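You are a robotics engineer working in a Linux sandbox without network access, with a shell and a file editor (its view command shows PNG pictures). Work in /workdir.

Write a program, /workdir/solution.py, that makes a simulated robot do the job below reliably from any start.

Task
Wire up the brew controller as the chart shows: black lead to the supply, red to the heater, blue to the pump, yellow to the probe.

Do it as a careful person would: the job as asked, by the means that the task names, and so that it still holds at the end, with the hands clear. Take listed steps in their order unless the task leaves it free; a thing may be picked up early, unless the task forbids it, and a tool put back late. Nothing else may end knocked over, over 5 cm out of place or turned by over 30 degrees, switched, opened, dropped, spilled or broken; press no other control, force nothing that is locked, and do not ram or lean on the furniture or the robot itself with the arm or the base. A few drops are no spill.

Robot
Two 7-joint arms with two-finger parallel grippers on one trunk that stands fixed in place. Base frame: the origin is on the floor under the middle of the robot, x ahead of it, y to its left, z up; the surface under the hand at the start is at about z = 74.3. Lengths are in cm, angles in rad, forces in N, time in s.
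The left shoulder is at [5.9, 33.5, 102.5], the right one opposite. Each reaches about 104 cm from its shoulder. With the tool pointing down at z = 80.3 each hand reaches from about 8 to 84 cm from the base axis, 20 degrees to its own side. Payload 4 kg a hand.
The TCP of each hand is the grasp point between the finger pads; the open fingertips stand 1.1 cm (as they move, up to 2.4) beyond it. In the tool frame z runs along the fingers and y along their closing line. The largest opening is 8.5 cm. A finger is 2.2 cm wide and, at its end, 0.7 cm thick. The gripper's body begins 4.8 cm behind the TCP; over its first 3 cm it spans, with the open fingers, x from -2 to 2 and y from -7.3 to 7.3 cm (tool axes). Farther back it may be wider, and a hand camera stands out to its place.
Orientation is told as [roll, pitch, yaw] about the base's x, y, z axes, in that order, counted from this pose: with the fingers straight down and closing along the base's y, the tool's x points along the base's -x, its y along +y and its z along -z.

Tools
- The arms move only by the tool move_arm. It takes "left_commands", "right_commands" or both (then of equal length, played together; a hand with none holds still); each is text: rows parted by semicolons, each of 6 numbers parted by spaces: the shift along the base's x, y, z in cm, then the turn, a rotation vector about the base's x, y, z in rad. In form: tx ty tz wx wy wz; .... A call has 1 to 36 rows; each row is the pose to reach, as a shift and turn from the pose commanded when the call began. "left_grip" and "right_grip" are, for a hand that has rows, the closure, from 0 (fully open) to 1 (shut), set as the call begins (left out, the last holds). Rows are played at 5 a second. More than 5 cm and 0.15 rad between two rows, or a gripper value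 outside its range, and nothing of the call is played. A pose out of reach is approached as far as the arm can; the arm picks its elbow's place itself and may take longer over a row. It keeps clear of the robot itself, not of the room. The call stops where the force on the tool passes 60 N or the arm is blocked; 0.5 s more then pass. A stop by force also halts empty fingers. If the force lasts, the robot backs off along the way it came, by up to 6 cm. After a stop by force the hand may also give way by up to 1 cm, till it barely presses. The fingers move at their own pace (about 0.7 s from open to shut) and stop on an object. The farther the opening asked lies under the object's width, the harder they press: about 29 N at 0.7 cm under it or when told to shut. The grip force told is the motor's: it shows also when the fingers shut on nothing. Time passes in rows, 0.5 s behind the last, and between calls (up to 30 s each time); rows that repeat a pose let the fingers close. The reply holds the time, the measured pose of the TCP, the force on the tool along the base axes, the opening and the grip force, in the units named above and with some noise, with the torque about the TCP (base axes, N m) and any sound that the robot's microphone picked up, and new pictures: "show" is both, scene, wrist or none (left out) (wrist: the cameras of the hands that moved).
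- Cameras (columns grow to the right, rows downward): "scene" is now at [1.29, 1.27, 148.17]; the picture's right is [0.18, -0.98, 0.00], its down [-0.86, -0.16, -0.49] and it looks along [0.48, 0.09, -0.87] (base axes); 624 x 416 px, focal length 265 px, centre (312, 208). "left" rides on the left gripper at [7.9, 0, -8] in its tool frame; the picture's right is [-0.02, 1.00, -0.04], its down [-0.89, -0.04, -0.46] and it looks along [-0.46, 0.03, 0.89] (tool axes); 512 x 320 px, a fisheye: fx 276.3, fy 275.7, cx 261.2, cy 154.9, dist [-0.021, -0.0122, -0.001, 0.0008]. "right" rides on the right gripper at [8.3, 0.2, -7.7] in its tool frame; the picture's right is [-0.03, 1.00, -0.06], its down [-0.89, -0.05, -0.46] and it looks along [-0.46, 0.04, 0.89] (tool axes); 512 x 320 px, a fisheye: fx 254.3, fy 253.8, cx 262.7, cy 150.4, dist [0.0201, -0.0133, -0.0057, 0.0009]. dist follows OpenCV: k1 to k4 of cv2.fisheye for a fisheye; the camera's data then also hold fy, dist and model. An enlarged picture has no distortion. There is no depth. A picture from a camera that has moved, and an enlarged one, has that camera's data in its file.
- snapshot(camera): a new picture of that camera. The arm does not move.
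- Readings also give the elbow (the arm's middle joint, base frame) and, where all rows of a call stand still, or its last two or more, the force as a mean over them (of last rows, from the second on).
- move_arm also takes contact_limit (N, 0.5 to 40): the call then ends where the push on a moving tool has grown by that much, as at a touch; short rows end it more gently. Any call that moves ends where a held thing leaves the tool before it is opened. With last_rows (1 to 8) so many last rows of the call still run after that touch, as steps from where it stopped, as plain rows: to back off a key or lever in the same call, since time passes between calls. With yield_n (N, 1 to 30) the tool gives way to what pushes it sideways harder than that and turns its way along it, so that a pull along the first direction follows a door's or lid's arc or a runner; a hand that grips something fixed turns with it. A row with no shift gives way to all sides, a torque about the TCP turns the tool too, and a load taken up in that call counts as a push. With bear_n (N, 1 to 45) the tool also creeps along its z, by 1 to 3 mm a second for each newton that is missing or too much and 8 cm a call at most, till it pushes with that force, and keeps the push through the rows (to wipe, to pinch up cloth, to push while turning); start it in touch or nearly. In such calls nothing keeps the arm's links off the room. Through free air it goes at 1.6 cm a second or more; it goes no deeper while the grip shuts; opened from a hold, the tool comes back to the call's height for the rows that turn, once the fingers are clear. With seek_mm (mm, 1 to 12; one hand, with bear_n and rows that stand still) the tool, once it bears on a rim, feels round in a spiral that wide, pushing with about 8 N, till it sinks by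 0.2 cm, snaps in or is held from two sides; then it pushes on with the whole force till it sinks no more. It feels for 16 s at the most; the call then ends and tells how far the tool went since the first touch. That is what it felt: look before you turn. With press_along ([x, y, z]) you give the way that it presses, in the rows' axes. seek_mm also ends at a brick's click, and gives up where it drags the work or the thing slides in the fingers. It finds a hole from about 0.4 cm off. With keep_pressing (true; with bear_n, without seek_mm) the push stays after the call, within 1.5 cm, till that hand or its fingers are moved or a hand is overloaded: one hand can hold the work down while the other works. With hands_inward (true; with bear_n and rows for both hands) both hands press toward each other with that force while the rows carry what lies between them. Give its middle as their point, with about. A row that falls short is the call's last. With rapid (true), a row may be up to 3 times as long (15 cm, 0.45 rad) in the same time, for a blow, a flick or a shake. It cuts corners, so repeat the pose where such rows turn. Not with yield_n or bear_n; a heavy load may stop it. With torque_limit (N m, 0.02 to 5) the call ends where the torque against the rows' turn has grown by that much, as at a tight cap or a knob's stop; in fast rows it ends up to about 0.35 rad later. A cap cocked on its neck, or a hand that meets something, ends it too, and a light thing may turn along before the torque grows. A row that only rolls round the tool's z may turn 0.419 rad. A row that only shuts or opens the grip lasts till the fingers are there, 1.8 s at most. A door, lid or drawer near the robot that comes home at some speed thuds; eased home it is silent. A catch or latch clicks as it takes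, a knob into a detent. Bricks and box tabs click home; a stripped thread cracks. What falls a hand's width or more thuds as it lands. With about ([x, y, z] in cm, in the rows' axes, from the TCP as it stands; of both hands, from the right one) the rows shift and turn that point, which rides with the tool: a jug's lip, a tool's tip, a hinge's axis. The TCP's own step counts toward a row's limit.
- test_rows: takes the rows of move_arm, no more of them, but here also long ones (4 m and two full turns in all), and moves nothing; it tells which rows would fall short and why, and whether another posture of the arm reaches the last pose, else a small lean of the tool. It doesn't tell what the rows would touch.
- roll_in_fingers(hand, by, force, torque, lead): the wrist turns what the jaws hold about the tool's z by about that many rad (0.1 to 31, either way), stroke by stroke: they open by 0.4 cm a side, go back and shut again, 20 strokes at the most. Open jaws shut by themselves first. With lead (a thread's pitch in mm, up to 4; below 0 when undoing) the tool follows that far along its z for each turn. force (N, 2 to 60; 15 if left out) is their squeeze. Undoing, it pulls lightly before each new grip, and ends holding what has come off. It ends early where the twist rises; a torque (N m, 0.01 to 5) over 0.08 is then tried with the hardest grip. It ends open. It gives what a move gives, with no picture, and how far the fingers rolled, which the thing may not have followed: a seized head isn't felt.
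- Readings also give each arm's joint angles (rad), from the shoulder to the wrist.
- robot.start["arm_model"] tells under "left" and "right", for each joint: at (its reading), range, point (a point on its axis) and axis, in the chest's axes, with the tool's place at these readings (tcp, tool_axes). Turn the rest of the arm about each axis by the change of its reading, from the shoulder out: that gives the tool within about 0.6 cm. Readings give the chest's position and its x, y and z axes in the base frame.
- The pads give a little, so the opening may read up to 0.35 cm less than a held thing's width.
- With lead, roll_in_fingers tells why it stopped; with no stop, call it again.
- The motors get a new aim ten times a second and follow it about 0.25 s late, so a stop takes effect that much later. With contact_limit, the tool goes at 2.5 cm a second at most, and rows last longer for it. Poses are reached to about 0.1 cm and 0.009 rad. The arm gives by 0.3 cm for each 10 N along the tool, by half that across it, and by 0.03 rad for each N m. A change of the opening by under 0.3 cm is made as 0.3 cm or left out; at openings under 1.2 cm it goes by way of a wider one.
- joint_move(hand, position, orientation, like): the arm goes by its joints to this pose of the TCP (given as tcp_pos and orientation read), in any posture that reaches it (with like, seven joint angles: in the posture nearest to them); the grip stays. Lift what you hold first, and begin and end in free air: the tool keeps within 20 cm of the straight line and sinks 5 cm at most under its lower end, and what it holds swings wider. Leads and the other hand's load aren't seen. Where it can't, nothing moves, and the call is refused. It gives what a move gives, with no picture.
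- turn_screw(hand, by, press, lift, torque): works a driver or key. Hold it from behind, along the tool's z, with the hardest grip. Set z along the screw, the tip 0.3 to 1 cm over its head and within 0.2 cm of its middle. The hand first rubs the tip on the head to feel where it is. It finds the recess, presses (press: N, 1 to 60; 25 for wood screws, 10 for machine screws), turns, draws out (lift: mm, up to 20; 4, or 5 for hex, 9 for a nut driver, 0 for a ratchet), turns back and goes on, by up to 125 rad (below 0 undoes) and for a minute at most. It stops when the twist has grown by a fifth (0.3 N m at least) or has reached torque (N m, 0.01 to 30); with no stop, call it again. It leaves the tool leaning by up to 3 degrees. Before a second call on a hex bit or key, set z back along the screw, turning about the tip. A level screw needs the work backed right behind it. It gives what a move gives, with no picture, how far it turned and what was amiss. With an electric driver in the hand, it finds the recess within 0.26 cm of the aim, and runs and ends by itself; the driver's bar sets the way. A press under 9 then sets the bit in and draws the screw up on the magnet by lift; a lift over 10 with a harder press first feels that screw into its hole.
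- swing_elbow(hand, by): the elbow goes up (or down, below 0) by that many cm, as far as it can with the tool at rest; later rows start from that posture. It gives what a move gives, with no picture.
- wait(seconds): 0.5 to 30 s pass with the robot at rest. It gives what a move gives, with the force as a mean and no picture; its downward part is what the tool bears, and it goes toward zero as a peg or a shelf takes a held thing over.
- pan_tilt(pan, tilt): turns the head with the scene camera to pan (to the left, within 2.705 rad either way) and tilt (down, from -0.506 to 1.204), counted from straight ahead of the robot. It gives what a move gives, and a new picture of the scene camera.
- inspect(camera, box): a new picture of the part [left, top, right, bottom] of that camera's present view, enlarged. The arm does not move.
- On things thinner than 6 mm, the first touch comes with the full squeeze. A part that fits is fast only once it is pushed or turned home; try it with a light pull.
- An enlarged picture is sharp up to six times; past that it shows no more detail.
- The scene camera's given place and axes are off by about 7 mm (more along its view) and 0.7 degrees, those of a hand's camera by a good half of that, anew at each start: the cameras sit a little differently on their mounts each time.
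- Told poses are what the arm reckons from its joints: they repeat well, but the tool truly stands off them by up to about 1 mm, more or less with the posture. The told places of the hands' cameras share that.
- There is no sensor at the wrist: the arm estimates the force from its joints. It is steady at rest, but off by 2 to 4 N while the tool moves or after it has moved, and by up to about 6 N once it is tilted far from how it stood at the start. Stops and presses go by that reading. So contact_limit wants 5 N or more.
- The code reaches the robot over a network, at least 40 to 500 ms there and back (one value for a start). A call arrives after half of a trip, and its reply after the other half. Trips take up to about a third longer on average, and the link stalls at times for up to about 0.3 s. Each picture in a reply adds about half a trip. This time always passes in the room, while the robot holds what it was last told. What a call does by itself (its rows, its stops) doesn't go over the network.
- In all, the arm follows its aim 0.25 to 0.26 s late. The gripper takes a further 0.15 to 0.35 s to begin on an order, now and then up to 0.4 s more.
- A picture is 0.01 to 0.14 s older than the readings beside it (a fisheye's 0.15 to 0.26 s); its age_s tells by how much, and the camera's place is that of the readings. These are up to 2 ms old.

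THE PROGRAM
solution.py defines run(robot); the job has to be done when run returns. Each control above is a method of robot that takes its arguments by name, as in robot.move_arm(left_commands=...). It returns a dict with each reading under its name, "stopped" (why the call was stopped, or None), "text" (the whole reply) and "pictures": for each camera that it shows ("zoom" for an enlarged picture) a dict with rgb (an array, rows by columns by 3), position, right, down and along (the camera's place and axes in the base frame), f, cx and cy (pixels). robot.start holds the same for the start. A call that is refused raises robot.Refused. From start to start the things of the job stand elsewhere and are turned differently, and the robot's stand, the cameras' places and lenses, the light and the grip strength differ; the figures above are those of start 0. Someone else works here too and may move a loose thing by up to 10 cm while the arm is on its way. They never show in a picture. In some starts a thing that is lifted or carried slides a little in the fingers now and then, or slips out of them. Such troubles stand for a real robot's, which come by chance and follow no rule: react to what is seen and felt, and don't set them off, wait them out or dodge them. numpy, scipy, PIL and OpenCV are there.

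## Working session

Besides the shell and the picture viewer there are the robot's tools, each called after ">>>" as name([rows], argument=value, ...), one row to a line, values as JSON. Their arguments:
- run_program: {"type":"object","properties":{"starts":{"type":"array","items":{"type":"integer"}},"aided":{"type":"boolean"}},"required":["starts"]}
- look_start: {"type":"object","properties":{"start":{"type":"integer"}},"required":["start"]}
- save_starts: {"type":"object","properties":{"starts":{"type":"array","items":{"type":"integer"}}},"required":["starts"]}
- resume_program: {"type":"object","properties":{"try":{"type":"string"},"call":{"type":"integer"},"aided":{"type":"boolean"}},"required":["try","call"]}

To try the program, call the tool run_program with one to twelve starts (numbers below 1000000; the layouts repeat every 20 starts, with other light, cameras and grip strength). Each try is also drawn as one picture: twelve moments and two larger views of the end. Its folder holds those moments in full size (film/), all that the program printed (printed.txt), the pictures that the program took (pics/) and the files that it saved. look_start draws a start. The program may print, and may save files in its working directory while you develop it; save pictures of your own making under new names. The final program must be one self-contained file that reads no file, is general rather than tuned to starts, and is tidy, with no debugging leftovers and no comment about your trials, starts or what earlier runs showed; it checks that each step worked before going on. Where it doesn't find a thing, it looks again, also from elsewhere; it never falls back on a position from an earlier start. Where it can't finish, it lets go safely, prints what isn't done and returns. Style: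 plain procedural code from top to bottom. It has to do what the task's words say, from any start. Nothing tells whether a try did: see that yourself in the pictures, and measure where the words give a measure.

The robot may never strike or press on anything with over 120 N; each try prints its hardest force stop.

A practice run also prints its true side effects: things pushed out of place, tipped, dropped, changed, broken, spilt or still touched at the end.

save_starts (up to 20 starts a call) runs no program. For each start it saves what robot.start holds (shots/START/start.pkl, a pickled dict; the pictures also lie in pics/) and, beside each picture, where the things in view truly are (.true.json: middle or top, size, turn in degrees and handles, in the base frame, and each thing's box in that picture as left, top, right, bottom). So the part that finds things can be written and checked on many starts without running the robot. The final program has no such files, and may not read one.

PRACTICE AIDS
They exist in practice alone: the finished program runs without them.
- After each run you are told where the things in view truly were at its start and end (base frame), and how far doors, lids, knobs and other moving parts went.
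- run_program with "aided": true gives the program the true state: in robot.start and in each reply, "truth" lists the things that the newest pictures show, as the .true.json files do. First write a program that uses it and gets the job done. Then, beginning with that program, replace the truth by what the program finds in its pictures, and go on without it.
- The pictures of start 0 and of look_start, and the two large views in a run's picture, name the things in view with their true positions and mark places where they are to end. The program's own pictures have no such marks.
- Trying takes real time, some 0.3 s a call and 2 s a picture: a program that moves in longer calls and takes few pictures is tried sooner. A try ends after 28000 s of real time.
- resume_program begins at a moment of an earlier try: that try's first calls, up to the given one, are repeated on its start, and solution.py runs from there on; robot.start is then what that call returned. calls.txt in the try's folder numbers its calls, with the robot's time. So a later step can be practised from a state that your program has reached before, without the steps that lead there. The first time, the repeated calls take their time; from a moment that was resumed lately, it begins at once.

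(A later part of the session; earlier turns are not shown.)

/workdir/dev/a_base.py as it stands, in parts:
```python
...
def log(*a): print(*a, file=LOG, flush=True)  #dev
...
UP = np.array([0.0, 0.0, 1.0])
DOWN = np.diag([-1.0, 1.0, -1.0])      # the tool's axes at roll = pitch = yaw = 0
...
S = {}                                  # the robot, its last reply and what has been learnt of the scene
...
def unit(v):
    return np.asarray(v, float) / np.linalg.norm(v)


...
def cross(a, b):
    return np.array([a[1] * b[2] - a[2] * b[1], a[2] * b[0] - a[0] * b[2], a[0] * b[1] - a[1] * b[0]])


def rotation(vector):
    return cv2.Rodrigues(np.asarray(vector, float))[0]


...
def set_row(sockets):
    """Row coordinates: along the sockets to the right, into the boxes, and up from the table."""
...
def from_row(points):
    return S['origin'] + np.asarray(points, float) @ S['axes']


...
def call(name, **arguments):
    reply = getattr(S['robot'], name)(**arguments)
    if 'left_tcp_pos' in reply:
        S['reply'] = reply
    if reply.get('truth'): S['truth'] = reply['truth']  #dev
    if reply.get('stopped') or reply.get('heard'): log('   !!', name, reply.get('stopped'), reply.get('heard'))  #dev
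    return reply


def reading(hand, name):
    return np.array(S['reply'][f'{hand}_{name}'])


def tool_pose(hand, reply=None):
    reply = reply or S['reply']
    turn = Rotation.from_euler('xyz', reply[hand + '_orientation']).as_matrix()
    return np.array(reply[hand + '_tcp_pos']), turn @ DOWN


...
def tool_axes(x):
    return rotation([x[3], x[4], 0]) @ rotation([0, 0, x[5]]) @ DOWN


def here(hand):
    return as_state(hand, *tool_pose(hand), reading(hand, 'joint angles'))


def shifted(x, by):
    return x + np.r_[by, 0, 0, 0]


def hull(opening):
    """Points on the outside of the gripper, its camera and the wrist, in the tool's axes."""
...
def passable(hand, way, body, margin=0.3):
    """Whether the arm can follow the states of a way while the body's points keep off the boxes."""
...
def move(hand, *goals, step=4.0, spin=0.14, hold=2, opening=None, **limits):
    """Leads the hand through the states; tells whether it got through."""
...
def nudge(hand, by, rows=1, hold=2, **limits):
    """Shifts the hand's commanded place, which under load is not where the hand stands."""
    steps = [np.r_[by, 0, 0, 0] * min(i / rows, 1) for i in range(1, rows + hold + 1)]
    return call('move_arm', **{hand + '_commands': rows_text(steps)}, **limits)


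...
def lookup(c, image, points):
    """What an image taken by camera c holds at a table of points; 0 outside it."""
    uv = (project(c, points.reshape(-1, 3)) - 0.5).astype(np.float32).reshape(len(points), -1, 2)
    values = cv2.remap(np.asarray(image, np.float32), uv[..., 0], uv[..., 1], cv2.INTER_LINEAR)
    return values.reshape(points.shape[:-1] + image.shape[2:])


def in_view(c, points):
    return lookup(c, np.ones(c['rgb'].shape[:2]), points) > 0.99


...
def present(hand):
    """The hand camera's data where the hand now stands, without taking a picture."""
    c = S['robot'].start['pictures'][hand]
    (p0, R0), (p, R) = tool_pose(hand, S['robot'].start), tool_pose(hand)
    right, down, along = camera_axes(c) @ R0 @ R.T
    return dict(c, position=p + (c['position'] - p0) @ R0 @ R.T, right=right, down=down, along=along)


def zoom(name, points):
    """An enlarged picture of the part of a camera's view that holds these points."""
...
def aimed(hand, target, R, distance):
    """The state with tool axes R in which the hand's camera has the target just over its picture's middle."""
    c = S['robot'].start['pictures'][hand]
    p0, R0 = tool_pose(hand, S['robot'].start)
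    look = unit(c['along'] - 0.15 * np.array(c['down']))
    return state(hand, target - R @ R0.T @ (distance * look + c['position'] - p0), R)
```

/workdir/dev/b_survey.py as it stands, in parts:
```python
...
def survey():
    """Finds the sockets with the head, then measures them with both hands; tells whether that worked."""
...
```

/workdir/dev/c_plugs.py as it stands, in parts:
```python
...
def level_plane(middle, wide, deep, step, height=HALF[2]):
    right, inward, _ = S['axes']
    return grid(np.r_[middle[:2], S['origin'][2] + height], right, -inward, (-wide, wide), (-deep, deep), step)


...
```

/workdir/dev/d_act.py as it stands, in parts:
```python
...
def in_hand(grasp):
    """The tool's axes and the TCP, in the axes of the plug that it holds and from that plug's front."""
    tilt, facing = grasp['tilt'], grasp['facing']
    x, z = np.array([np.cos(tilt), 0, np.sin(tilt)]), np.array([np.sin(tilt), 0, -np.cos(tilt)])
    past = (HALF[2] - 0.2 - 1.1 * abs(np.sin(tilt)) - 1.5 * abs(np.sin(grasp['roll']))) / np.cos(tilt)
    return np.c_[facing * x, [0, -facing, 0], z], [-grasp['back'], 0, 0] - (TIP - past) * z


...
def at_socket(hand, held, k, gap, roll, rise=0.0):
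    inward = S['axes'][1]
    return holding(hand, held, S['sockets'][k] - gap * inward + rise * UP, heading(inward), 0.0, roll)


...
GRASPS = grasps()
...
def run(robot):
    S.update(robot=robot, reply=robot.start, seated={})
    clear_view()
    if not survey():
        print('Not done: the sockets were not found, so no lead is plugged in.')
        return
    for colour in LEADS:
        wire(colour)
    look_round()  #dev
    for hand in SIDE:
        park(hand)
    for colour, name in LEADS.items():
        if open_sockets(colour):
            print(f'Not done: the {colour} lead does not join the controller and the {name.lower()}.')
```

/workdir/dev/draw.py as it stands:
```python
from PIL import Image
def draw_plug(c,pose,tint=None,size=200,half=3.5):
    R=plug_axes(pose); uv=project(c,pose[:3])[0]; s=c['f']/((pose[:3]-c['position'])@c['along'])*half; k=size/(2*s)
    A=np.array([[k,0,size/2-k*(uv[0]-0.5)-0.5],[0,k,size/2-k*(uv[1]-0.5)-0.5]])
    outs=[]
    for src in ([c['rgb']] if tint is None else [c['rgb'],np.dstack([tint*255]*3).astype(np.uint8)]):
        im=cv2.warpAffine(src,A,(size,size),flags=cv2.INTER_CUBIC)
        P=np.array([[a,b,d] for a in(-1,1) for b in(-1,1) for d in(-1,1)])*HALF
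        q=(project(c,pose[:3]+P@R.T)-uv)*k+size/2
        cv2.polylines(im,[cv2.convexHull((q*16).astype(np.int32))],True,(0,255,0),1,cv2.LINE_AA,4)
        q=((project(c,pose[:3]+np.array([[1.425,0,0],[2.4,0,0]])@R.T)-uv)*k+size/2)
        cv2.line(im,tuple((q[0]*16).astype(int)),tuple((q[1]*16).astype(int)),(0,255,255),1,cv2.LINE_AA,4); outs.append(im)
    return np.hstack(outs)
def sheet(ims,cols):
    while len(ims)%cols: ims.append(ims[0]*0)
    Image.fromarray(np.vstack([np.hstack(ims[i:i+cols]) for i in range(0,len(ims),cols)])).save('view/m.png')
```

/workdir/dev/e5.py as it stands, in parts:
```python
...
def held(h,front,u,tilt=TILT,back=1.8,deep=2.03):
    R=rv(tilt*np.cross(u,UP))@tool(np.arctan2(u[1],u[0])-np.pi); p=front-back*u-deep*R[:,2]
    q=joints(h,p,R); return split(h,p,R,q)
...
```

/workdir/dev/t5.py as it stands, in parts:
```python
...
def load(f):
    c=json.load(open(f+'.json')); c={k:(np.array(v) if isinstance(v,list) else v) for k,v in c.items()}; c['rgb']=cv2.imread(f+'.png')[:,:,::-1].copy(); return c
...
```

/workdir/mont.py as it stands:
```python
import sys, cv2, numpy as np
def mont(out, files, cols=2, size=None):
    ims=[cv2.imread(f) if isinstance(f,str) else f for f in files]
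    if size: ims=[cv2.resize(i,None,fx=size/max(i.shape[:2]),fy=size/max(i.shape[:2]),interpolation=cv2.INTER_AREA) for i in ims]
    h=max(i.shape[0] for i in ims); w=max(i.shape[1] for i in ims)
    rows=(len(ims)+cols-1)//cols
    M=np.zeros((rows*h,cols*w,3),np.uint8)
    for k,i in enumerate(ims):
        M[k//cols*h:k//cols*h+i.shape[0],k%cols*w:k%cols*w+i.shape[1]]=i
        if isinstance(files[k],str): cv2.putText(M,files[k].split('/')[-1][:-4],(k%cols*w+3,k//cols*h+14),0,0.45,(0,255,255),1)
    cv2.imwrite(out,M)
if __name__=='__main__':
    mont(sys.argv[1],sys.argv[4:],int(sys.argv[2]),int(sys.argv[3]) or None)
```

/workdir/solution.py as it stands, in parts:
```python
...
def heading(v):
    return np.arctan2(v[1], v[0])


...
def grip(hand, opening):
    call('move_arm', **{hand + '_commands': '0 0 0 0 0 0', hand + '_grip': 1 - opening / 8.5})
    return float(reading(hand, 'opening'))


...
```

View /workdir/runs/014_start0/film.png

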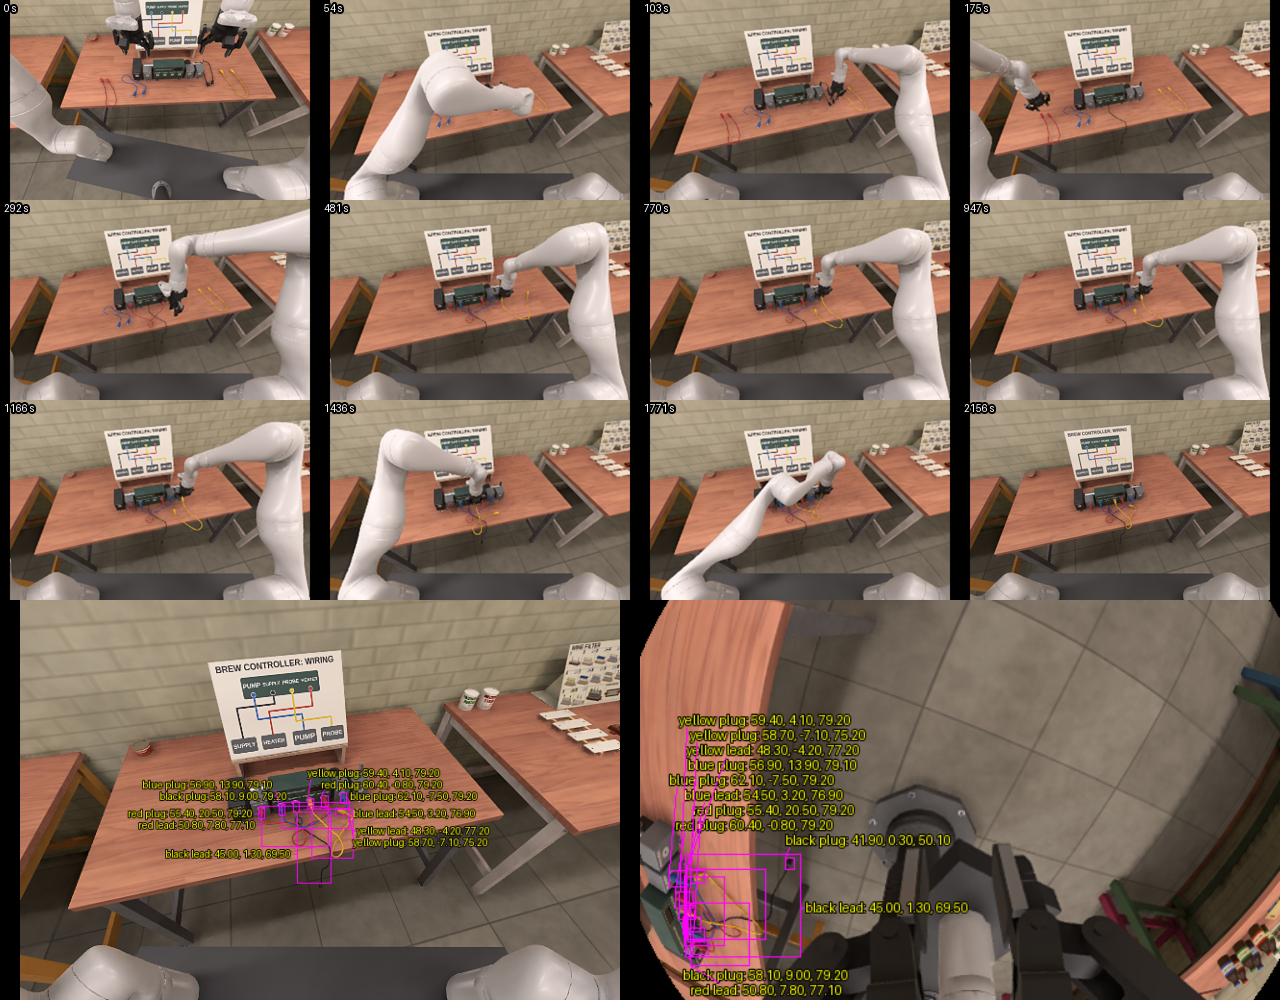

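```bash
cd /workdir/runs/014_start0 && grep -n '^yellow' log.txt | cut -c1-60; awk '/^yellow/{f=1} f' log.txt | grep -E 'push|home|touch|width|lay' | head -24; echo; awk '/^yellow/{f=1} f' log.txt | grep -B8 -A1 'snap$' | grep -v '^     '| cut -c1-150; grep -m1 -A24 '^black' log.txt | grep '^     ' | tail -n +5 | cut -c1-130;  grep -m1 -A34 '^black' log.txt | tail -9 | cut -c1-130
```

```text
157:yellow [4, 7] [('yellow', array([47.63,  4.39]), np.floa
334:yellow [4, 7] [('yellow', array([ 14.02, -10.49]), np.fl
511:yellow [4, 7] [('yellow', array([ 30.37, -10.78]), np.fl
686:yellow [4, 7] [('yellow', array([  9.64, -11.36]), np.fl
757:yellow [4, 7] [('yellow', array([  7.3 , -15.79]), np.fl
788:yellow [7] [('yellow', array([  7.3, -15.8]), np.float64
965:yellow [7] [('yellow', array([13.13, -6.52]), np.float64
  touch True -0.04 [-0.1  0.7  1.7]
  width 1.56 [0.  0.9 0.1]
   push (0, 0) 1.0 1.21 4.3 [-0.92 -4.3   1.8 ] [-0.12  0.79  0.04] None
   push (0, 0) 0.55 0.89 7.7 [-0.5  -7.69  2.9 ] [-0.13  1.11  0.06] None
   push (0, 0) 0.1 0.87 14.9 [ -0.56 -14.87   5.9 ] [-0.12  1.13  0.08] None
   push (0, 0) -0.35 0.77 21.7 [ -0.34 -21.71   7.7 ] [-0.1   1.23  0.01] None
   push (0, 0) -0.8 0.71 26.2 [  0.53 -26.24   9.  ] [-0.12  1.29 -0.01] None
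   push (0, 0) -1.25 0.57 27.1 [  0.64 -27.09  10.7 ] [-0.11  1.43 -0.03] None
   push (0, 0) -1.7 0.48 27.4 [ -0.25 -27.39  11.3 ] [-0.1   1.52 -0.05] None
   push (0, 0) -2.15 0.43 27.3 [ -0.33 -27.27  11.9 ] [-0.1   1.57 -0.06] None
   push (0, 0) -2.6 0.32 27.3 [ -0.13 -27.31  12.3 ] [-0.11  1.68 -0.09] None
   push (0, 0) -3.05 0.22 27.5 [ -0.18 -27.51  12.7 ] [-0.1   1.78 -0.13] None
   push (0, 1) 1.0 1.06 2.8 [ 0.25 -2.84 -0.6 ] [-0.08  0.94 -0.03] None
   push (0, 1) 0.55 1.04 11.6 [  0.52 -11.64   2.7 ] [-0.07  0.96 -0.04] None
   push (0, 1) 0.1 1.03 19.6 [  0.87 -19.64   6.2 ] [-0.07  0.97 -0.03] None
   push (0, 1) -0.35 0.91 23.3 [  1.03 -23.27   5.2 ] [-0.1   1.09 -0.22] None
   push (0, 1) -0.8 0.7 25.5 [  0.82 -25.48   3.1 ] [-0.09  1.3  -0.53] None
   push (0, 1) -1.25 0.54 27.1 [  0.95 -27.06   1.9 ] [-0.08  1.46 -0.73] None
   push (0, 1) -1.7 0.37 26.3 [  0.1  -26.34   0.8 ] [-0.08  1.63 -0.88] None
   push (0, 1) -2.15 0.24 26.4 [  0.49 -26.43  -1.3 ] [-0.08  1.76 -1.04] None
   push (0, 1) -2.6 -0.09 26.2 [ -0.17 -26.17  -5.4 ] [-0.09  2.09 -1.36] None
   push (0, 1) -3.05 -0.82 24.1 [  0.83 -24.15  -6.3 ] [-0.09  2.82 -1.32] None
   push (0, -1) 1.0 1.11 -0.4 [-1.56  0.37  0.  ] [-0.05  0.89 -0.  ] None
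   push (0, -1) 0.55 0.59 -0.3 [-1.58  0.27 -0.1 ] [-0.07  1.41 -0.02] None

   push (0, 0) 1.0 1.32 5.2 [ 0.2  -5.19  1.3 ] [-0.01  0.68 -0.01] None
   push (0, 0) 0.55 0.93 6.6 [-2.3  -6.65  1.9 ] [-0.02  1.07 -0.03] None
   push (0, 0) 0.1 0.89 12.9 [ -3.37 -12.87   3.1 ] [-0.    1.11 -0.07] None
   push (0, 0) -0.35 0.69 15.8 [ -4.29 -15.84   2.9 ] [-0.01  1.31 -0.08] None
   push (0, 0) -0.8 0.65 23.4 [ -6.92 -23.43   5.6 ] [ 0.01  1.35 -0.08] None
   push (0, 0) -1.25 0.53 27.0 [ -8.19 -27.04   7.2 ] [ 0.04  1.47 -0.1 ] None
   push (0, 0) -1.7 -0.45 20.1 [ -4.17 -20.08   4.  ] [ 0.06  2.45 -0.21] None
   !! move_arm None snap
   push (0, 0) -2.15 -0.63 22.6 [ -4.97 -22.56   3.7 ] [ 0.07  2.63 -0.17] snap
   home -2.45 -0.65 [ -7.91 -28.03   5.5 ]
     right to [30.76 -4.45  2.07] [0.01 0.2  3.08] err [ 0.02 -0.06  0.61 -0.   -0.    0.  ] F [-0.3  0.2  2.1] open 2.81 t 107.5
     right to [30.76 -4.45  2.88] [0.01 0.2  3.08] err [ 0.04  0.07 -0.01 -0.    0.    0.  ] F [-0.3  0.1  1. ] open 2.81 t 108.7
     right to [-2.55 -9.23 10.79] [ 0.05 -0.19  6.52] err [-0.04 -0.08 -0.06 -0.    0.   -0.  ] F [ 0.6 -1.5  1. ] open 1.56 t 128
     right to [-2.55 -4.83  6.79] [ 0.05 -0.19  6.52] err [-0.05  0.06  0.05  0.01 -0.    0.  ] F [0.4 0.9 1.7] open 1.56 t 132.5
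     right to [-2.55 -3.78  6.79] [ 0.05 -0.19  6.52] err [-0.02  0.01 -0.06 -0.   -0.    0.  ] F [ 0.6 -0.6  0.9] open 1.56 t 133
     right to [-2.55 -3.78  6.79] [ 0.05 -0.19  6.52] err [ 0.08  0.04  0.07 -0.   -0.   -0.01] F [ 0.8 -0.5  0.9] open 1.56 t 135
     right to [-2.52 -3.59 14.85] [ 0.05 -0.19  6.51] err [0.02 0.01 0.05 0.   0.   0.  ] F [ 1.3 -0.1  0.2] open 2.77 t 147.7
     right to [ 64.4  -44.44  31.73] [0.   0.   2.24] err [-0.08 -0.04 -0.09  0.01  0.   -0.  ] F [ 0.4  0.6 -0.2] open 2.77 t 155
black [0] [('black', array([70.35, 31.65]), np.float64(0.55))] 158.3
black [0] [('black', array([70.36, 31.62]), np.float64(0.56))] 158.3
black [0] [('black', array([70.35, 31.62]), np.float64(0.56))] 158.3
black [0] [('black', array([70.35, 31.62]), np.float64(0.56))] 158.3
black [0] [('black', array([70.36, 31.62]), np.float64(0.55))] 158.3
black [0] [('black', array([70.36, 31.63]), np.float64(0.56))] 158.3
red [1, 5] [('red', array([-47.68,   0.73]), np.float64(0.89)), ('red', array([-43.06,   0.08]), np.float64(0.89)), ('red', array(
```

```bash
cd /workdir && cat dev/draw.py - > dev/rounds.py <<'EOF'
import glob
run=sys.argv[1]; sv=pickle.load(open(glob.glob(run+'/*survey.pkl')[0],'rb')); set_row(sv[3]); ims=[]
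fs=sorted(glob.glob(run+'/*round.pkl')); pick=[int(a) for a in sys.argv[2:]] or range(len(fs))
for i in pick:
    cs=pickle.load(open(fs[i],'rb')); P=level_plane(from_row([0,0,0]),56,23,0.2 if len(pick)>4 else 0.15); out=np.zeros(P.shape,np.uint8)
    for c in cs[::-1]:
        ok=in_view(c,P); out[ok]=lookup(c,c['rgb'],P)[ok]
    cv2.putText(out,str(i),(3,16),0,0.6,(255,255,255),2); ims.append(out)
sheet(ims,3 if len(pick)>4 else 2)
EOF
./rt dev/rounds.py runs/014_start0 0 1 8 9 10 11
```

```text
(no output)
```

View /workdir/view/m.png

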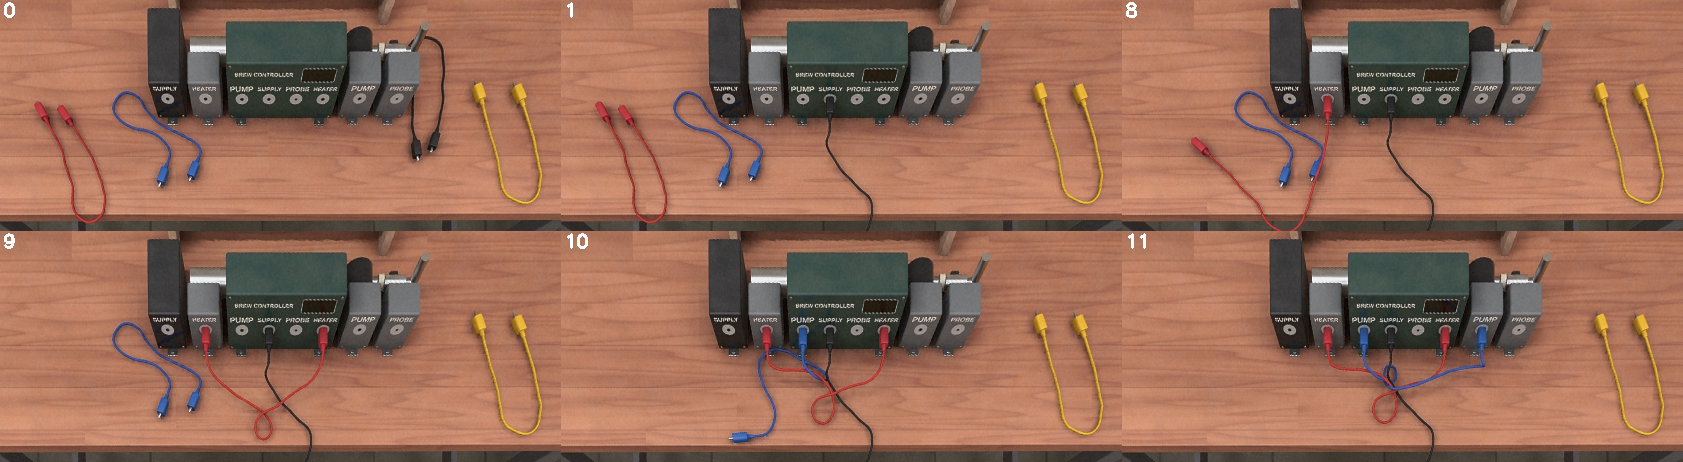

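```bash
cd /workdir/runs/014_start0 && awk '/^yellow/{f=1} f' log.txt | grep -E 'push \(0, 0\)|touch|plan' | awk '/plan/{p=$0} /touch/{print ""; print substr(p,1,130), $3; n=0} /push/{if(n++<7) printf "%s/%s ",$5,$6}'; echo; head -3 calls.txt | cut -c1-200; grep -n "inspect" calls.txt | awk -F: '$1>150 && $1<230' | cut -c1-110
```

```text
  plan yellow [39.63  4.42  0.78] 0.34 1.0 right {'back': 1.8, 'opening': 2.8, 'facing': 1, 'tilt': 0.2, 'roll': 0, 'fit': 1, 'cos -0.04
1.21/4.3 0.89/7.7 0.87/14.9 0.77/21.7 0.71/26.2 0.57/27.1 0.48/27.4 
  plan yellow [41.88 -2.2   0.78] -0.64 1.0 right {'back': 1.8, 'opening': 2.8, 'facing': 1, 'tilt': 0.2, 'roll': 0, 'fit': 1, 'co -0.04
1.05/3.2 0.73/5.7 0.67/13.2 0.55/19.0 0.44/24.4 0.33/29.0 0.22/29.2 
  plan yellow [ 30.11 -10.78   1.4 ] -0.13 1.0 right {'back': 1.8, 'opening': 2.8, 'facing': 1, 'tilt': 0.2, 'roll': 0.28, 'fit':  -0.35
1.07/0.4 0.83/5.4 0.71/12.6 0.54/17.1 0.49/25.0 0.41/29.4 0.36/29.8 
  plan yellow [  9.69 -11.83   0.78] 0.25 1.0 left {'back': 1.8, 'opening': 2.8, 'facing': 1, 'tilt': 0.2, 'roll': 0, 'fit': 1, 'c -0.15
1.71/9.9 1.67/15.8 
  plan yellow [-10.28 -10.14   1.43] 0.56 1.0 left {'back': 1.8, 'opening': 2.8, 'facing': 1, 'tilt': 0.2, 'roll': 0, 'fit': 1, 'c -0.56
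1.32/5.2 0.93/6.6 0.89/12.9 0.69/15.8 0.65/23.4 0.53/27.0 -0.45/20.1 
  plan yellow [  7.12 -15.98   0.78] -1.78 1.0 left {'back': 1.8, 'opening': 2.8, 'facing': 1, 'tilt': 0.2, 'roll': 0, 'fit': 1, ' 0.18
0.58/-6.9 0.58/-2.0 0.23/0.2 0.0/1.1 -0.14/5.2 -0.16/12.3 -0.24/16.0 
  plan yellow [12.9  -6.97  1.69] 0.5 1.0 left {'back': 1.8, 'opening': 2.8, 'facing': 1, 'tilt': 0.2, 'roll': 0, 'fit': 1, 'cost' -0.72
1.39/5.8 1.36/10.9 
1 6.2 s move_arm
2 15.8 s joint_move
3 26.1 s joint_move
158:158 338.2 s inspect
159:159 338.8 s inspect
160:160 339.3 s inspect
162:162 344.8 s inspect
164:164 347.1 s inspect
170:170 357.6 s inspect
172:172 374.7 s inspect
185:185 399.6 s inspect
186:186 400.1 s inspect
187:187 400.6 s inspect
189:189 406.4 s inspect
191:191 408.5 s inspect
197:197 419.3 s inspect
199:199 432.1 s inspect
```

```bash
cd /workdir && python3 - <<'EOF'
s=open('dev/a_base.py').read()
s=s.replace("""    c = S['robot'].start['pictures'][hand]
    (p0, R0), (p, R) = tool_pose(hand, S['robot'].start), tool_pose(hand)""","""    c = S['start']['pictures'][hand]
    (p0, R0), (p, R) = tool_pose(hand, S['start']), tool_pose(hand)""")
s=s.replace("""    c = S['robot'].start['pictures'][hand]
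    p0, R0 = tool_pose(hand, S['robot'].start)""","""    c = S['start']['pictures'][hand]
    p0, R0 = tool_pose(hand, S['start'])""")
s=s.replace("""    reply = getattr(S['robot'], name)(**arguments)
""","""    reply = getattr(S['robot'], name)(**arguments)
    S['calls'] = S.get('calls', 0) + 1  #dev
""")
s=s.replace("\nLEADS =","""def mark(name, *more):  #dev
    log('  MARK', name, S.get('calls')); pickle.dump(({k: v for k, v in S.items() if k not in ('robot', 'overview')}, more), open(f"mark_{S.get('calls')}.pkl", 'wb'))  #dev
def restore(robot, path):  #dev
    old, more = pickle.load(open(path, 'rb')); S.update(old, robot=robot, reply=robot.start); return more  #dev

LEADS =""")
open('dev/a_base.py','w').write(s)
s=open('dev/d_act.py').read()
s=s.replace("S.update(robot=robot, reply=robot.start, seated={})","S.update(robot=robot, start=robot.start, reply=robot.start, seated={})")
open('dev/d_act.py','w').write(s)
EOF
cat > dev/x1.py <<'EOF'

def setup(robot):
    sv=pickle.load(open('/workdir/runs/014_start0/000_survey.pkl','rb')); set_row(sv[3])
    S.update(robot=robot,reply=robot.start,start=pickle.load(open('/workdir/shots/0/start.pkl','rb')),errors=sv[4],seated={},lead='yellow')
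def run(robot):
    setup(robot); hand='right'; held=in_hand(GRASPS[0]); k=7; right,inward,_=S['axes']
    home=at_socket(hand,held,k,0,0)
    move(hand, at_socket(hand, held, k, 3, 0, 3.5), at_socket(hand, held, k, 2.6, 0), step=1.5)
    o=None
    for lean in (1.35,1.25,1.1,1.0,0.9):
        for d in (30,36,42):
            for yaw in (1.6,2.2,2.8,0.9,4.0):
                x=aimed('left',S['sockets'][k]-0.7*inward,rotation(lean*cross(unit(right+0.25*inward),UP))@rotation(UP*yaw)@DOWN,d)
                if o is None and x is not None and passable('left',[shifted(x,10*UP),x],hull(8.5),1) and (x[:3]+hull(8.5)@tool_axes(x).T)[:,2].min()>S['origin'][2]+8: o=x
    log('obs',o)
    def pic():
        if o is not None: zoom('left',S['sockets'][k]+np.array([[a,b,c] for a in (-1,1) for b in (-4,1) for c in (-2,2)])@S['axes'])
    if o is not None: move('left',shifted(o,12*UP),o)
    for a,b in ((0,0),(0,-0.15),(0,0.15),(0.15,0),(-0.15,0)):
        x=shifted(home,a*right+b*UP-1.9*inward); move(hand,x,step=0.7); move(hand,x)
        if a==b==0: pic()
        base=reading(hand,'wrist_force'); aim=1.9; out=[]
        while aim>-0.3:
            r=nudge(hand,0.3*inward,rows=2); aim-=0.3; f=S['axes']@(reading(hand,'wrist_force')-base); d=S['axes']@(here(hand)-home)[:3]
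            out.append(f"{-d[1]:.2f}/{-f[1]:.0f}({f[0]:.0f},{f[2]:.0f})"+('SNAP' if r.get('heard') else ''))
            if -f[1]>19: break
        log('P',a,b,*out,d,(here(hand)-home)[3:]); pic()
        nudge(hand,(aim-1.9)*inward,rows=5)
EOF
cat $(cat dev/LIB) dev/x1.py > solution.py; sed -n 196,201p runs/014_start0/calls.txt
```

```text
196 419.2 s move_arm
197 419.3 s inspect
198 432.0 s move_arm
199 432.1 s inspect
200 435.8 s move_arm
201 437.0 s move_arm
```

>>> resume_program(try="runs/014_start0", call=199)

```text
start 0: the program ran to its end; ended at 518 s after 61 calls; force stops 0; side effects: wl yellow a is still touched; picture: runs/015_start0/film.png
truly, at the start (base frame, cm): black lead middle [74.0, -19.9, 74.6]; black plug middle [60.2, -20.9, 75.1], turned -69.0 degrees; black plug middle [62.5, -24.0, 75.1], turned -93.0 degrees; red lead middle [39.8, 42.9, 74.6]; red plug middle [49.9, 52.9, 75.1], turned -49.0 degrees; red plug middle [50.4, 48.3, 75.1], turned -43.0 degrees; blue lead middle [52.6, 31.1, 74.6]; blue plug middle [43.3, 26.8, 75.1], turned -96.0 degrees; blue plug middle [45.8, 21.2, 75.1], turned -99.0 degrees; yellow lead middle [63.3, -40.9, 74.6]; yellow plug middle [73.9, -30.5, 75.1], turned -58.0 degrees; yellow plug middle [75.6, -38.3, 75.1], turned -54.0 degrees
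truly, at the end (base frame, cm): black lead middle [45.1, 0.6, 69.6]; black plug middle [41.8, -0.8, 50.4], turned 23.0 degrees; black plug middle [58.0, 9.0, 79.2], turned 103.0 degrees; red lead middle [50.8, 7.8, 77.1]; red plug middle [60.4, -0.8, 79.2], turned -77.0 degrees; red plug middle [55.4, 20.5, 79.2], turned -76.0 degrees; blue lead middle [54.2, 3.1, 77.1]; blue plug middle [62.1, -7.5, 79.2], turned 103.0 degrees; blue plug middle [56.9, 13.9, 79.1], turned 104.0 degrees; yellow lead middle [55.2, -27.6, 75.4]; yellow plug middle [62.2, -14.6, 79.1], turned -77.0 degrees; yellow plug middle [71.3, -36.5, 75.1], turned -104.0 degrees; wiring chart middle [88.2, 13.6, 99.7], turned -77.0 degrees
```

```bash
cd /workdir; grep -E '^(P|obs)|!!' runs/015_start0/log.txt | cut -c1-260; ls runs/015_start0/pics | grep png | tail -8; python3 mont.py view/m.png 3 480 $(ls runs/015_start0/pics/*zoom*.png | tail -6)
```

```text
obs [ 53.67   4.03 103.21  -0.8   -0.41   1.6 ]
P 0 0 1.62/1(1,1) 1.34/3(-1,2) 1.25/5(-2,4) 1.12/11(-0,5) 0.91/11(-0,6) 0.90/18(0,9) 0.86/22(-1,9) [-0.11 -0.86  0.03] [-0.    0.03 -0.  ]
P 0 -0.15 1.66/1(-0,-0) 1.33/3(-1,-0) 1.28/7(-1,2) 1.22/10(-1,4) 1.13/14(-1,3) 1.04/17(-1,4) 0.99/21(0,5) [-0.05 -0.99 -0.29] [-0.01  0.02  0.01]
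P 0 0.15 1.62/-0(1,-0) 1.48/3(0,0) 1.47/7(1,2) 1.12/5(-0,-2) 1.08/8(-0,-1) 1.01/14(0,2) 0.89/18(0,4) 0.88/23(0,6) [-0.1  -0.88 -0.18] [-0.01  0.04  0.  ]
P 0.15 0 1.56/-0(-0,-0) 1.51/4(0,2) 1.18/2(-2,-0) 1.11/6(-2,0) 1.05/12(-2,3) 0.88/14(-2,3) 0.86/19(-2,4) 0.83/24(-2,7) [-0.05 -0.83 -0.13] [-0.    0.03  0.  ]
P -0.15 0 1.60/0(-0,-1) 1.33/2(1,0) 1.16/2(2,-2) 1.05/8(2,1) 0.86/10(3,2) 0.76/15(3,3) 0.74/19(2,4) 0.72/25(3,7) [-0.15 -0.72 -0.05] [-0.02  0.03 -0.  ]
237_zoom.png
242_zoom.png
250_zoom.png
262_zoom.png
275_zoom.png
287_zoom.png
300_zoom.png
```

View /workdir/view/m.png

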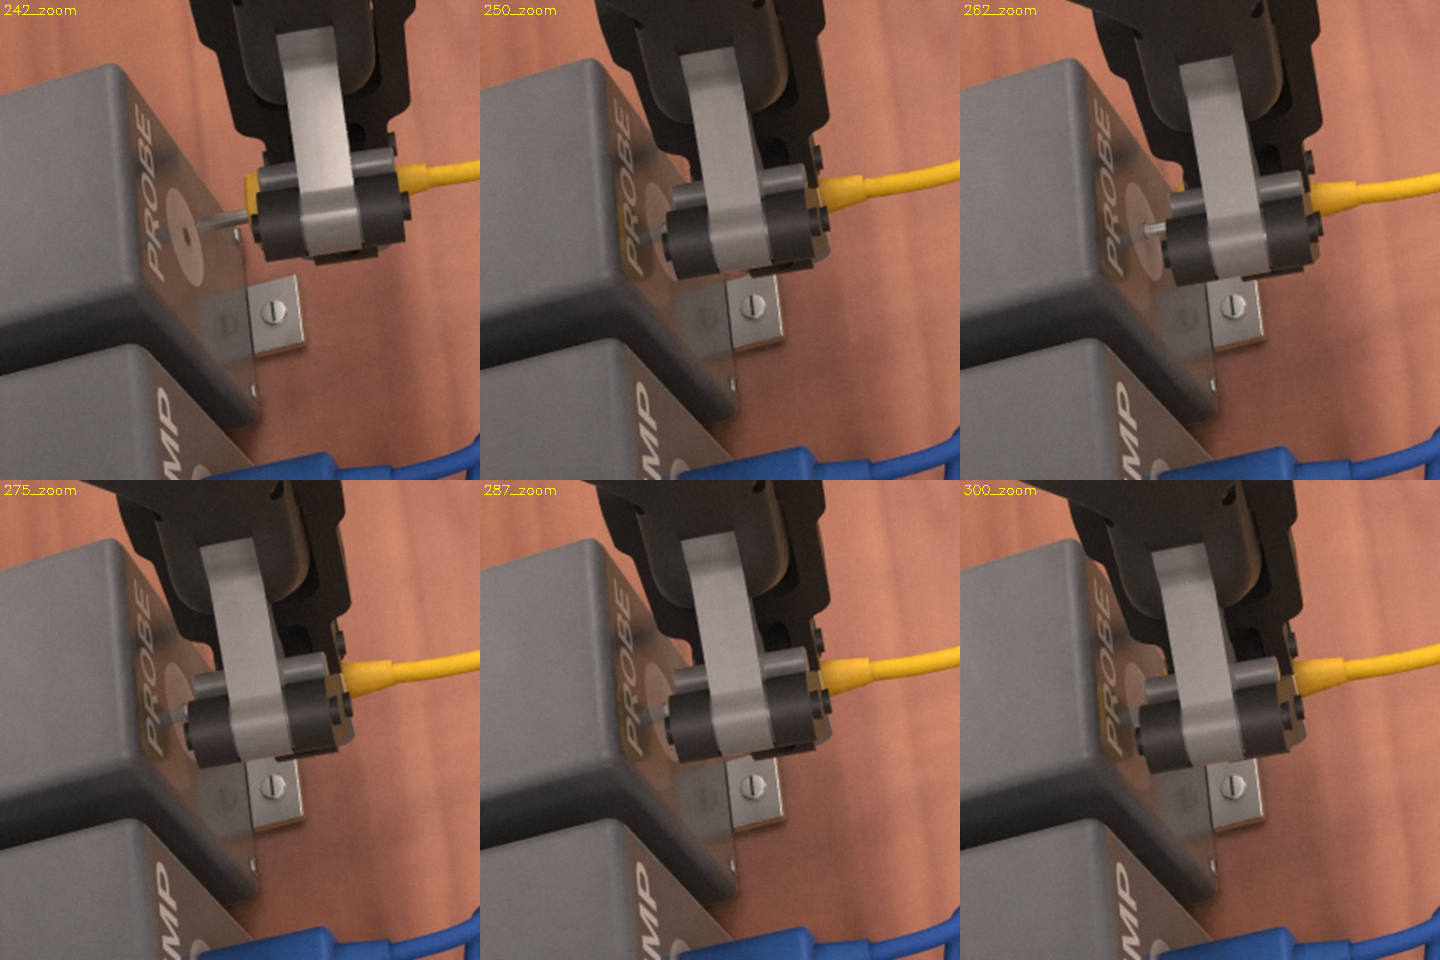

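```bash
cd /workdir && cat > dev/x1.py <<'EOF'

def setup(robot):
    sv=pickle.load(open('/workdir/runs/014_start0/000_survey.pkl','rb')); set_row(sv[3])
    S.update(robot=robot,reply=robot.start,start=pickle.load(open('/workdir/shots/0/start.pkl','rb')),errors=sv[4],seated={},lead='yellow')
def run(robot):
    setup(robot); hand='right'; held=in_hand(GRASPS[0]); k=7; right,inward,_=S['axes']
    home=at_socket(hand,held,k,0,0)
    move(hand, at_socket(hand, held, k, 3, 0, 3.5), at_socket(hand, held, k, 2.6, 0), step=1.5)
    o=aimed('left',S['sockets'][k]-1.7*inward,rotation(1.1*cross(unit(right+0.25*inward),UP))@rotation(UP*1.6)@DOWN,30)
    if o is None: o=np.array([ 53.67,4.03,103.21,-0.8,-0.41,1.6 ])
    def pic(): zoom('left',S['sockets'][k]+np.array([[a,b,c] for a in (-1,1) for b in (-6,1) for c in (-2,2)])@S['axes'])
    move('left',shifted(o,12*UP),o)
    def steps(by,n,limit):
        out=[]
        for i in range(n):
            r=nudge(hand,by*inward,rows=2); S['aim']-=by; f=S['axes']@(reading(hand,'wrist_force')-base); d=S['axes']@(here(hand)-home)[:3]
            out.append(f"{-d[1]:.2f}/{-f[1]:.0f}({f[0]:.0f},{f[2]:.0f})"+('SNAP' if r.get('heard') else ''))
            if -f[1]>limit or r.get('heard'): break
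        log('P',*out,d,(here(hand)-home)[3:],reading(hand,'opening'))
    x=shifted(home,-1.9*inward); move(hand,x,step=0.7); move(hand,x); base=reading(hand,'wrist_force'); S['aim']=1.9
    steps(0.4,10,17); pic()
    gap=(home-here(hand))[:3]@inward
    steps((S['aim']-gap)/3,3,99); pic()
    log('P open',grip(hand,2.1)); pic()
    x=here(hand); move(hand,shifted(x,-2.6*inward),step=1); pic()
    log('P shut',grip(hand,0)); base=reading(hand,'wrist_force'); pic()
    steps(0.35,14,48); pic()
EOF
cat $(cat dev/LIB) dev/x1.py > solution.py
```

```text
(no output)
```

>>> resume_program(try="runs/014_start0", call=199)

```text
start 0: the program ran to its end; ended at 482 s after 36 calls; force stops 0; side effects: wl yellow a is still touched; picture: runs/016_start0/film.png
truly, at the start (base frame, cm): black lead middle [74.0, -19.9, 74.6]; black plug middle [60.2, -20.9, 75.1], turned -69.0 degrees; black plug middle [62.5, -24.0, 75.1], turned -93.0 degrees; red lead middle [39.8, 42.9, 74.6]; red plug middle [49.9, 52.9, 75.1], turned -49.0 degrees; red plug middle [50.4, 48.3, 75.1], turned -43.0 degrees; blue lead middle [52.6, 31.1, 74.6]; blue plug middle [43.3, 26.8, 75.1], turned -96.0 degrees; blue plug middle [45.8, 21.2, 75.1], turned -99.0 degrees; yellow lead middle [63.3, -40.9, 74.6]; yellow plug middle [73.9, -30.5, 75.1], turned -58.0 degrees; yellow plug middle [75.6, -38.3, 75.1], turned -54.0 degrees
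truly, at the end (base frame, cm): black lead middle [45.1, 0.6, 69.6]; black plug middle [58.0, 9.0, 79.2], turned 103.0 degrees; red lead middle [50.8, 7.8, 77.1]; red plug middle [60.4, -0.8, 79.2], turned -77.0 degrees; red plug middle [55.4, 20.5, 79.2], turned -76.0 degrees; blue lead middle [54.2, 3.1, 77.1]; blue plug middle [62.1, -7.5, 79.2], turned 103.0 degrees; blue plug middle [56.9, 13.9, 79.1], turned 104.0 degrees; yellow lead middle [55.7, -27.7, 75.4]; yellow plug middle [63.3, -14.5, 79.0], turned -74.0 degrees; yellow plug middle [71.4, -36.6, 75.1], turned -103.0 degrees; wiring chart middle [88.2, 13.6, 99.7], turned -77.0 degrees
```

```bash
cd /workdir; grep -E '^(P|obs)|!!' runs/016_start0/log.txt | cut -c1-300; python3 mont.py view/m.png 3 420 $(ls runs/016_start0/pics/*zoom*.png | tail -6)
```

```text
P 1.57/0(-0,0) 1.46/6(-0,3) 1.45/14(-0,6) 0.90/11(-1,4) 0.80/16(-0,6) 0.75/24(0,8) [-0.09 -0.75 -0.07] [-0.    0.03 -0.  ] 1.56
P 0.75/15(-0,5) 0.77/7(-1,3) 0.79/0(-2,-1) [-0.09 -0.79 -0.09] [ 0.    0.01 -0.  ] 1.56
P open 2.15
P shut 0.0
   !! move_arm stopped in row 4 (right hand): the arm was blocked; the commanded pose is now the measured one None
P 3.19/5(0,2) 3.01/8(1,4) 2.98/13(0,6) 2.91/19(1,8) 2.90/24(1,10) 2.88/28(1,12) 2.86/28(1,13) 2.89/28(0,13) 2.86/28(0,14) 2.84/28(1,15) 2.78/29(-0,17) 2.75/28(-0,18) 2.75/3(0,0) 2.73/7(0,1) [ 0.03 -2.73  0.54] [-0.03  0.11 -0.  ] 0.0
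```

View /workdir/view/m.png

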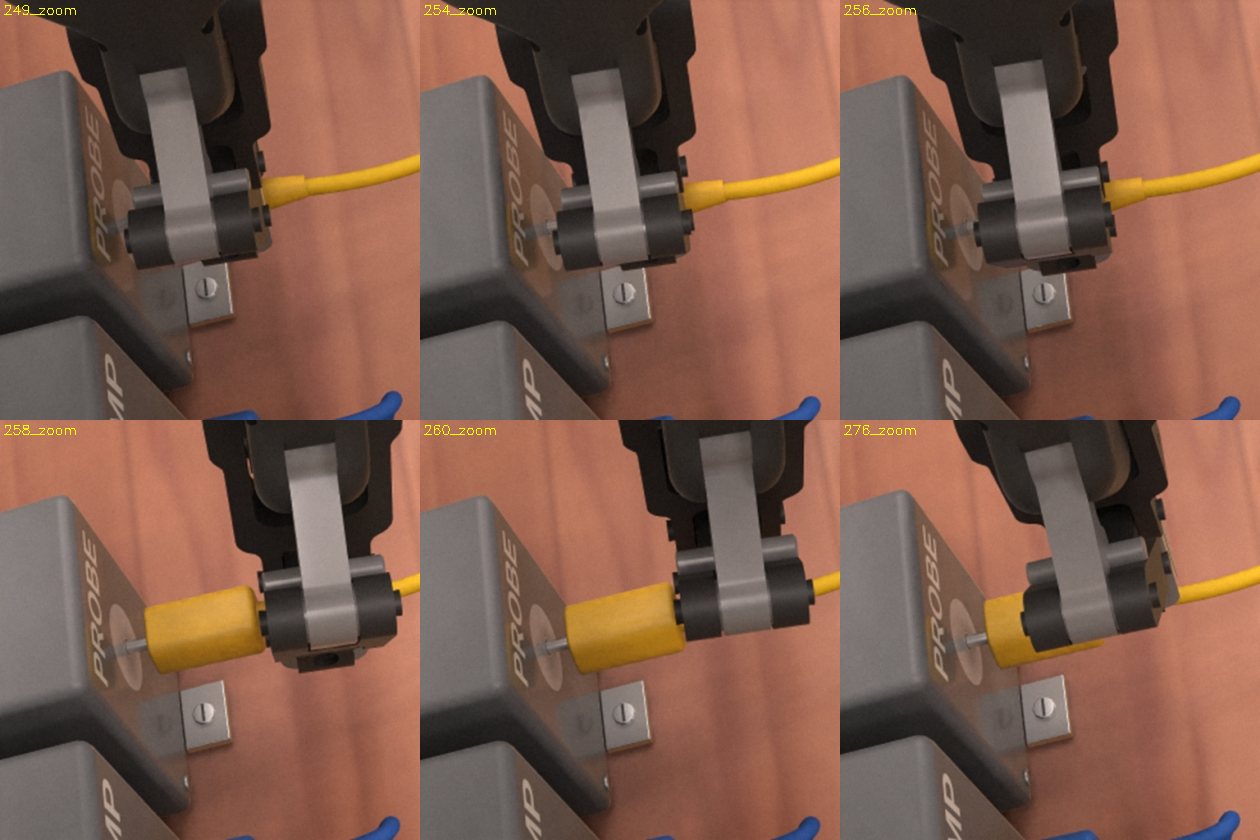

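```bash
cd /workdir && python3 - <<'EOF'
s=open('dev/x1.py').read()
i=s.index("    steps(0.4,10,17)")
s=s[:i]+'''    steps(0.4,10,14)
    gap=(home-here(hand))[:3]@inward
    steps((S['aim']-gap)/2,2,99); d=(here(hand)-home)[:3]
    log('P open',grip(hand,2.4))
    t=1.0; x,z=np.array([np.cos(t),0,np.sin(t)]),np.array([np.sin(t),0,-np.cos(t)]); held=(np.c_[x,[0,-1,0],z],[-1.8,0,0]-1.6*z)
    home=at_socket(hand,held,k,0,0); move(hand,shifted(home,d),step=1); pic()
    log('P shut',grip(hand,0),reading(hand,'wrist_force')); base=reading(hand,'wrist_force'); pic()
    steps(0.25,14,50); pic()
'''
open('dev/x1.py','w').write(s)
EOF
cat $(cat dev/LIB) dev/x1.py > solution.py
```

```text
(no output)
```

>>> resume_program(try="runs/014_start0", call=199)

```text
start 0: the program crashed; ended at 452 s after 10 calls; force stops 0; side effects: none; picture: runs/017_start0/film.png
truly, at the start (base frame, cm): black lead middle [74.0, -19.9, 74.6]; black plug middle [60.2, -20.9, 75.1], turned -69.0 degrees; black plug middle [62.5, -24.0, 75.1], turned -93.0 degrees; red lead middle [39.8, 42.9, 74.6]; red plug middle [49.9, 52.9, 75.1], turned -49.0 degrees; red plug middle [50.4, 48.3, 75.1], turned -43.0 degrees; blue lead middle [52.6, 31.1, 74.6]; blue plug middle [43.3, 26.8, 75.1], turned -96.0 degrees; blue plug middle [45.8, 21.2, 75.1], turned -99.0 degrees; yellow lead middle [63.3, -40.9, 74.6]; yellow plug middle [73.9, -30.5, 75.1], turned -58.0 degrees; yellow plug middle [75.6, -38.3, 75.1], turned -54.0 degrees
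truly, at the end (base frame, cm): black lead middle [45.1, 0.6, 69.6]; black plug middle [58.0, 9.0, 79.2], turned 103.0 degrees; red lead middle [50.8, 7.8, 77.1]; red plug middle [60.4, -0.8, 79.2], turned -77.0 degrees; red plug middle [55.4, 20.5, 79.2], turned -76.0 degrees; blue lead middle [54.2, 3.1, 77.1]; blue plug middle [62.1, -7.5, 79.2], turned 103.0 degrees; blue plug middle [56.9, 13.9, 79.1], turned 104.0 degrees; yellow lead middle [55.6, -29.4, 74.6]; yellow plug middle [62.4, -14.8, 75.1], turned -48.0 degrees; yellow plug middle [71.4, -36.5, 75.1], turned -104.0 degrees; wiring chart middle [88.2, 13.6, 99.7], turned -77.0 degrees
Traceback (most recent call last):
  File "solution.py", line 1041, in run
    home=at_socket(hand,held,k,0,0); move(hand,shifted(home,d),step=1); pic()
                                               ~~~~~~~^^^^^^^^
  File "solution.py", line 172, in shifted
    return x + np.r_[by, 0, 0, 0]
           ~~^~~~~~~~~~~~~~~~~~~~
TypeError: unsupported operand type(s) for +: 'NoneType' and 'float'
```

```bash
cd /workdir; grep -E '^(P|obs)|!!' runs/017_start0/log.txt | cut -c1-300; python3 mont.py view/m.png 3 400 $(ls runs/017_start0/pics/*zoom*.png | tail -3)
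```

```text
P 1.53/1(-0,0) 1.53/8(-1,2) 1.42/14(-1,7) [-0.07 -1.42  0.12] [-0.    0.01 -0.  ] 1.56
P 1.43/9(-1,4) 1.44/3(-1,2) [-0.08 -1.44  0.08] [ 0. -0. -0.] 1.56
P open 2.46
```

View /workdir/view/m.png

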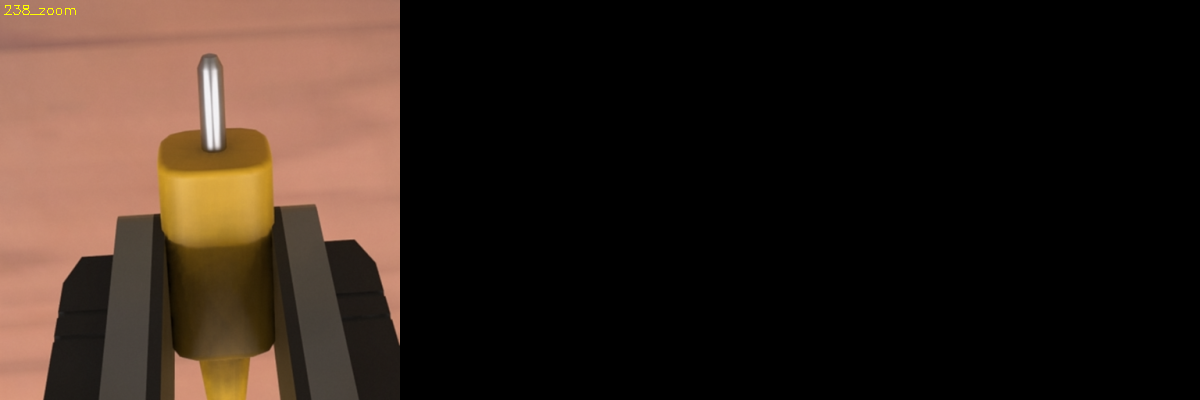

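```bash
cd /workdir && python3 - <<'EOF'
import pickle
m=pickle.load(open('shots/0/start.pkl','rb'))['arm_model']['right']
print([j['range'] for j in (m['joints'] if 'joints' in m else m)])
s=open('dev/x1.py').read()
s=s.replace("x=shifted(home,-1.9*inward);","x=shifted(home,-1.9*inward+0.05*right-0.12*UP);").replace("steps(0.4,10,14)","steps(0.4,10,17)")
i=s.index("    t=1.0;")
s=s[:i]+'''    t=1.1; x,z=np.array([np.cos(t),0,np.sin(t)]),np.array([np.sin(t),0,-np.cos(t)]); held=(np.c_[x,[0,-1,0],z],[-1.8,0,0]-1.6*z)
    R=rotation(UP*heading(inward)); home=np.r_[S['sockets'][k]+R@held[1],t*right[:2],home[5]]
    log('P',tool_axes(home)-R@held[0])
    move(hand,shifted(home,d),step=1); pic(); log('P',reading(hand,'joint angles'),here(hand)-home,d)
    log('P shut',grip(hand,0),reading(hand,'wrist_force')); base=reading(hand,'wrist_force'); pic()
    steps(0.25,14,50); pic()
'''
open('dev/x1.py','w').write(s)
EOF
cat $(cat dev/LIB) dev/x1.py > solution.py
```

```text
Traceback (most recent call last):
  File "<stdin>", line 3, in <module>
TypeError: string indices must be integers, not 'str'
```

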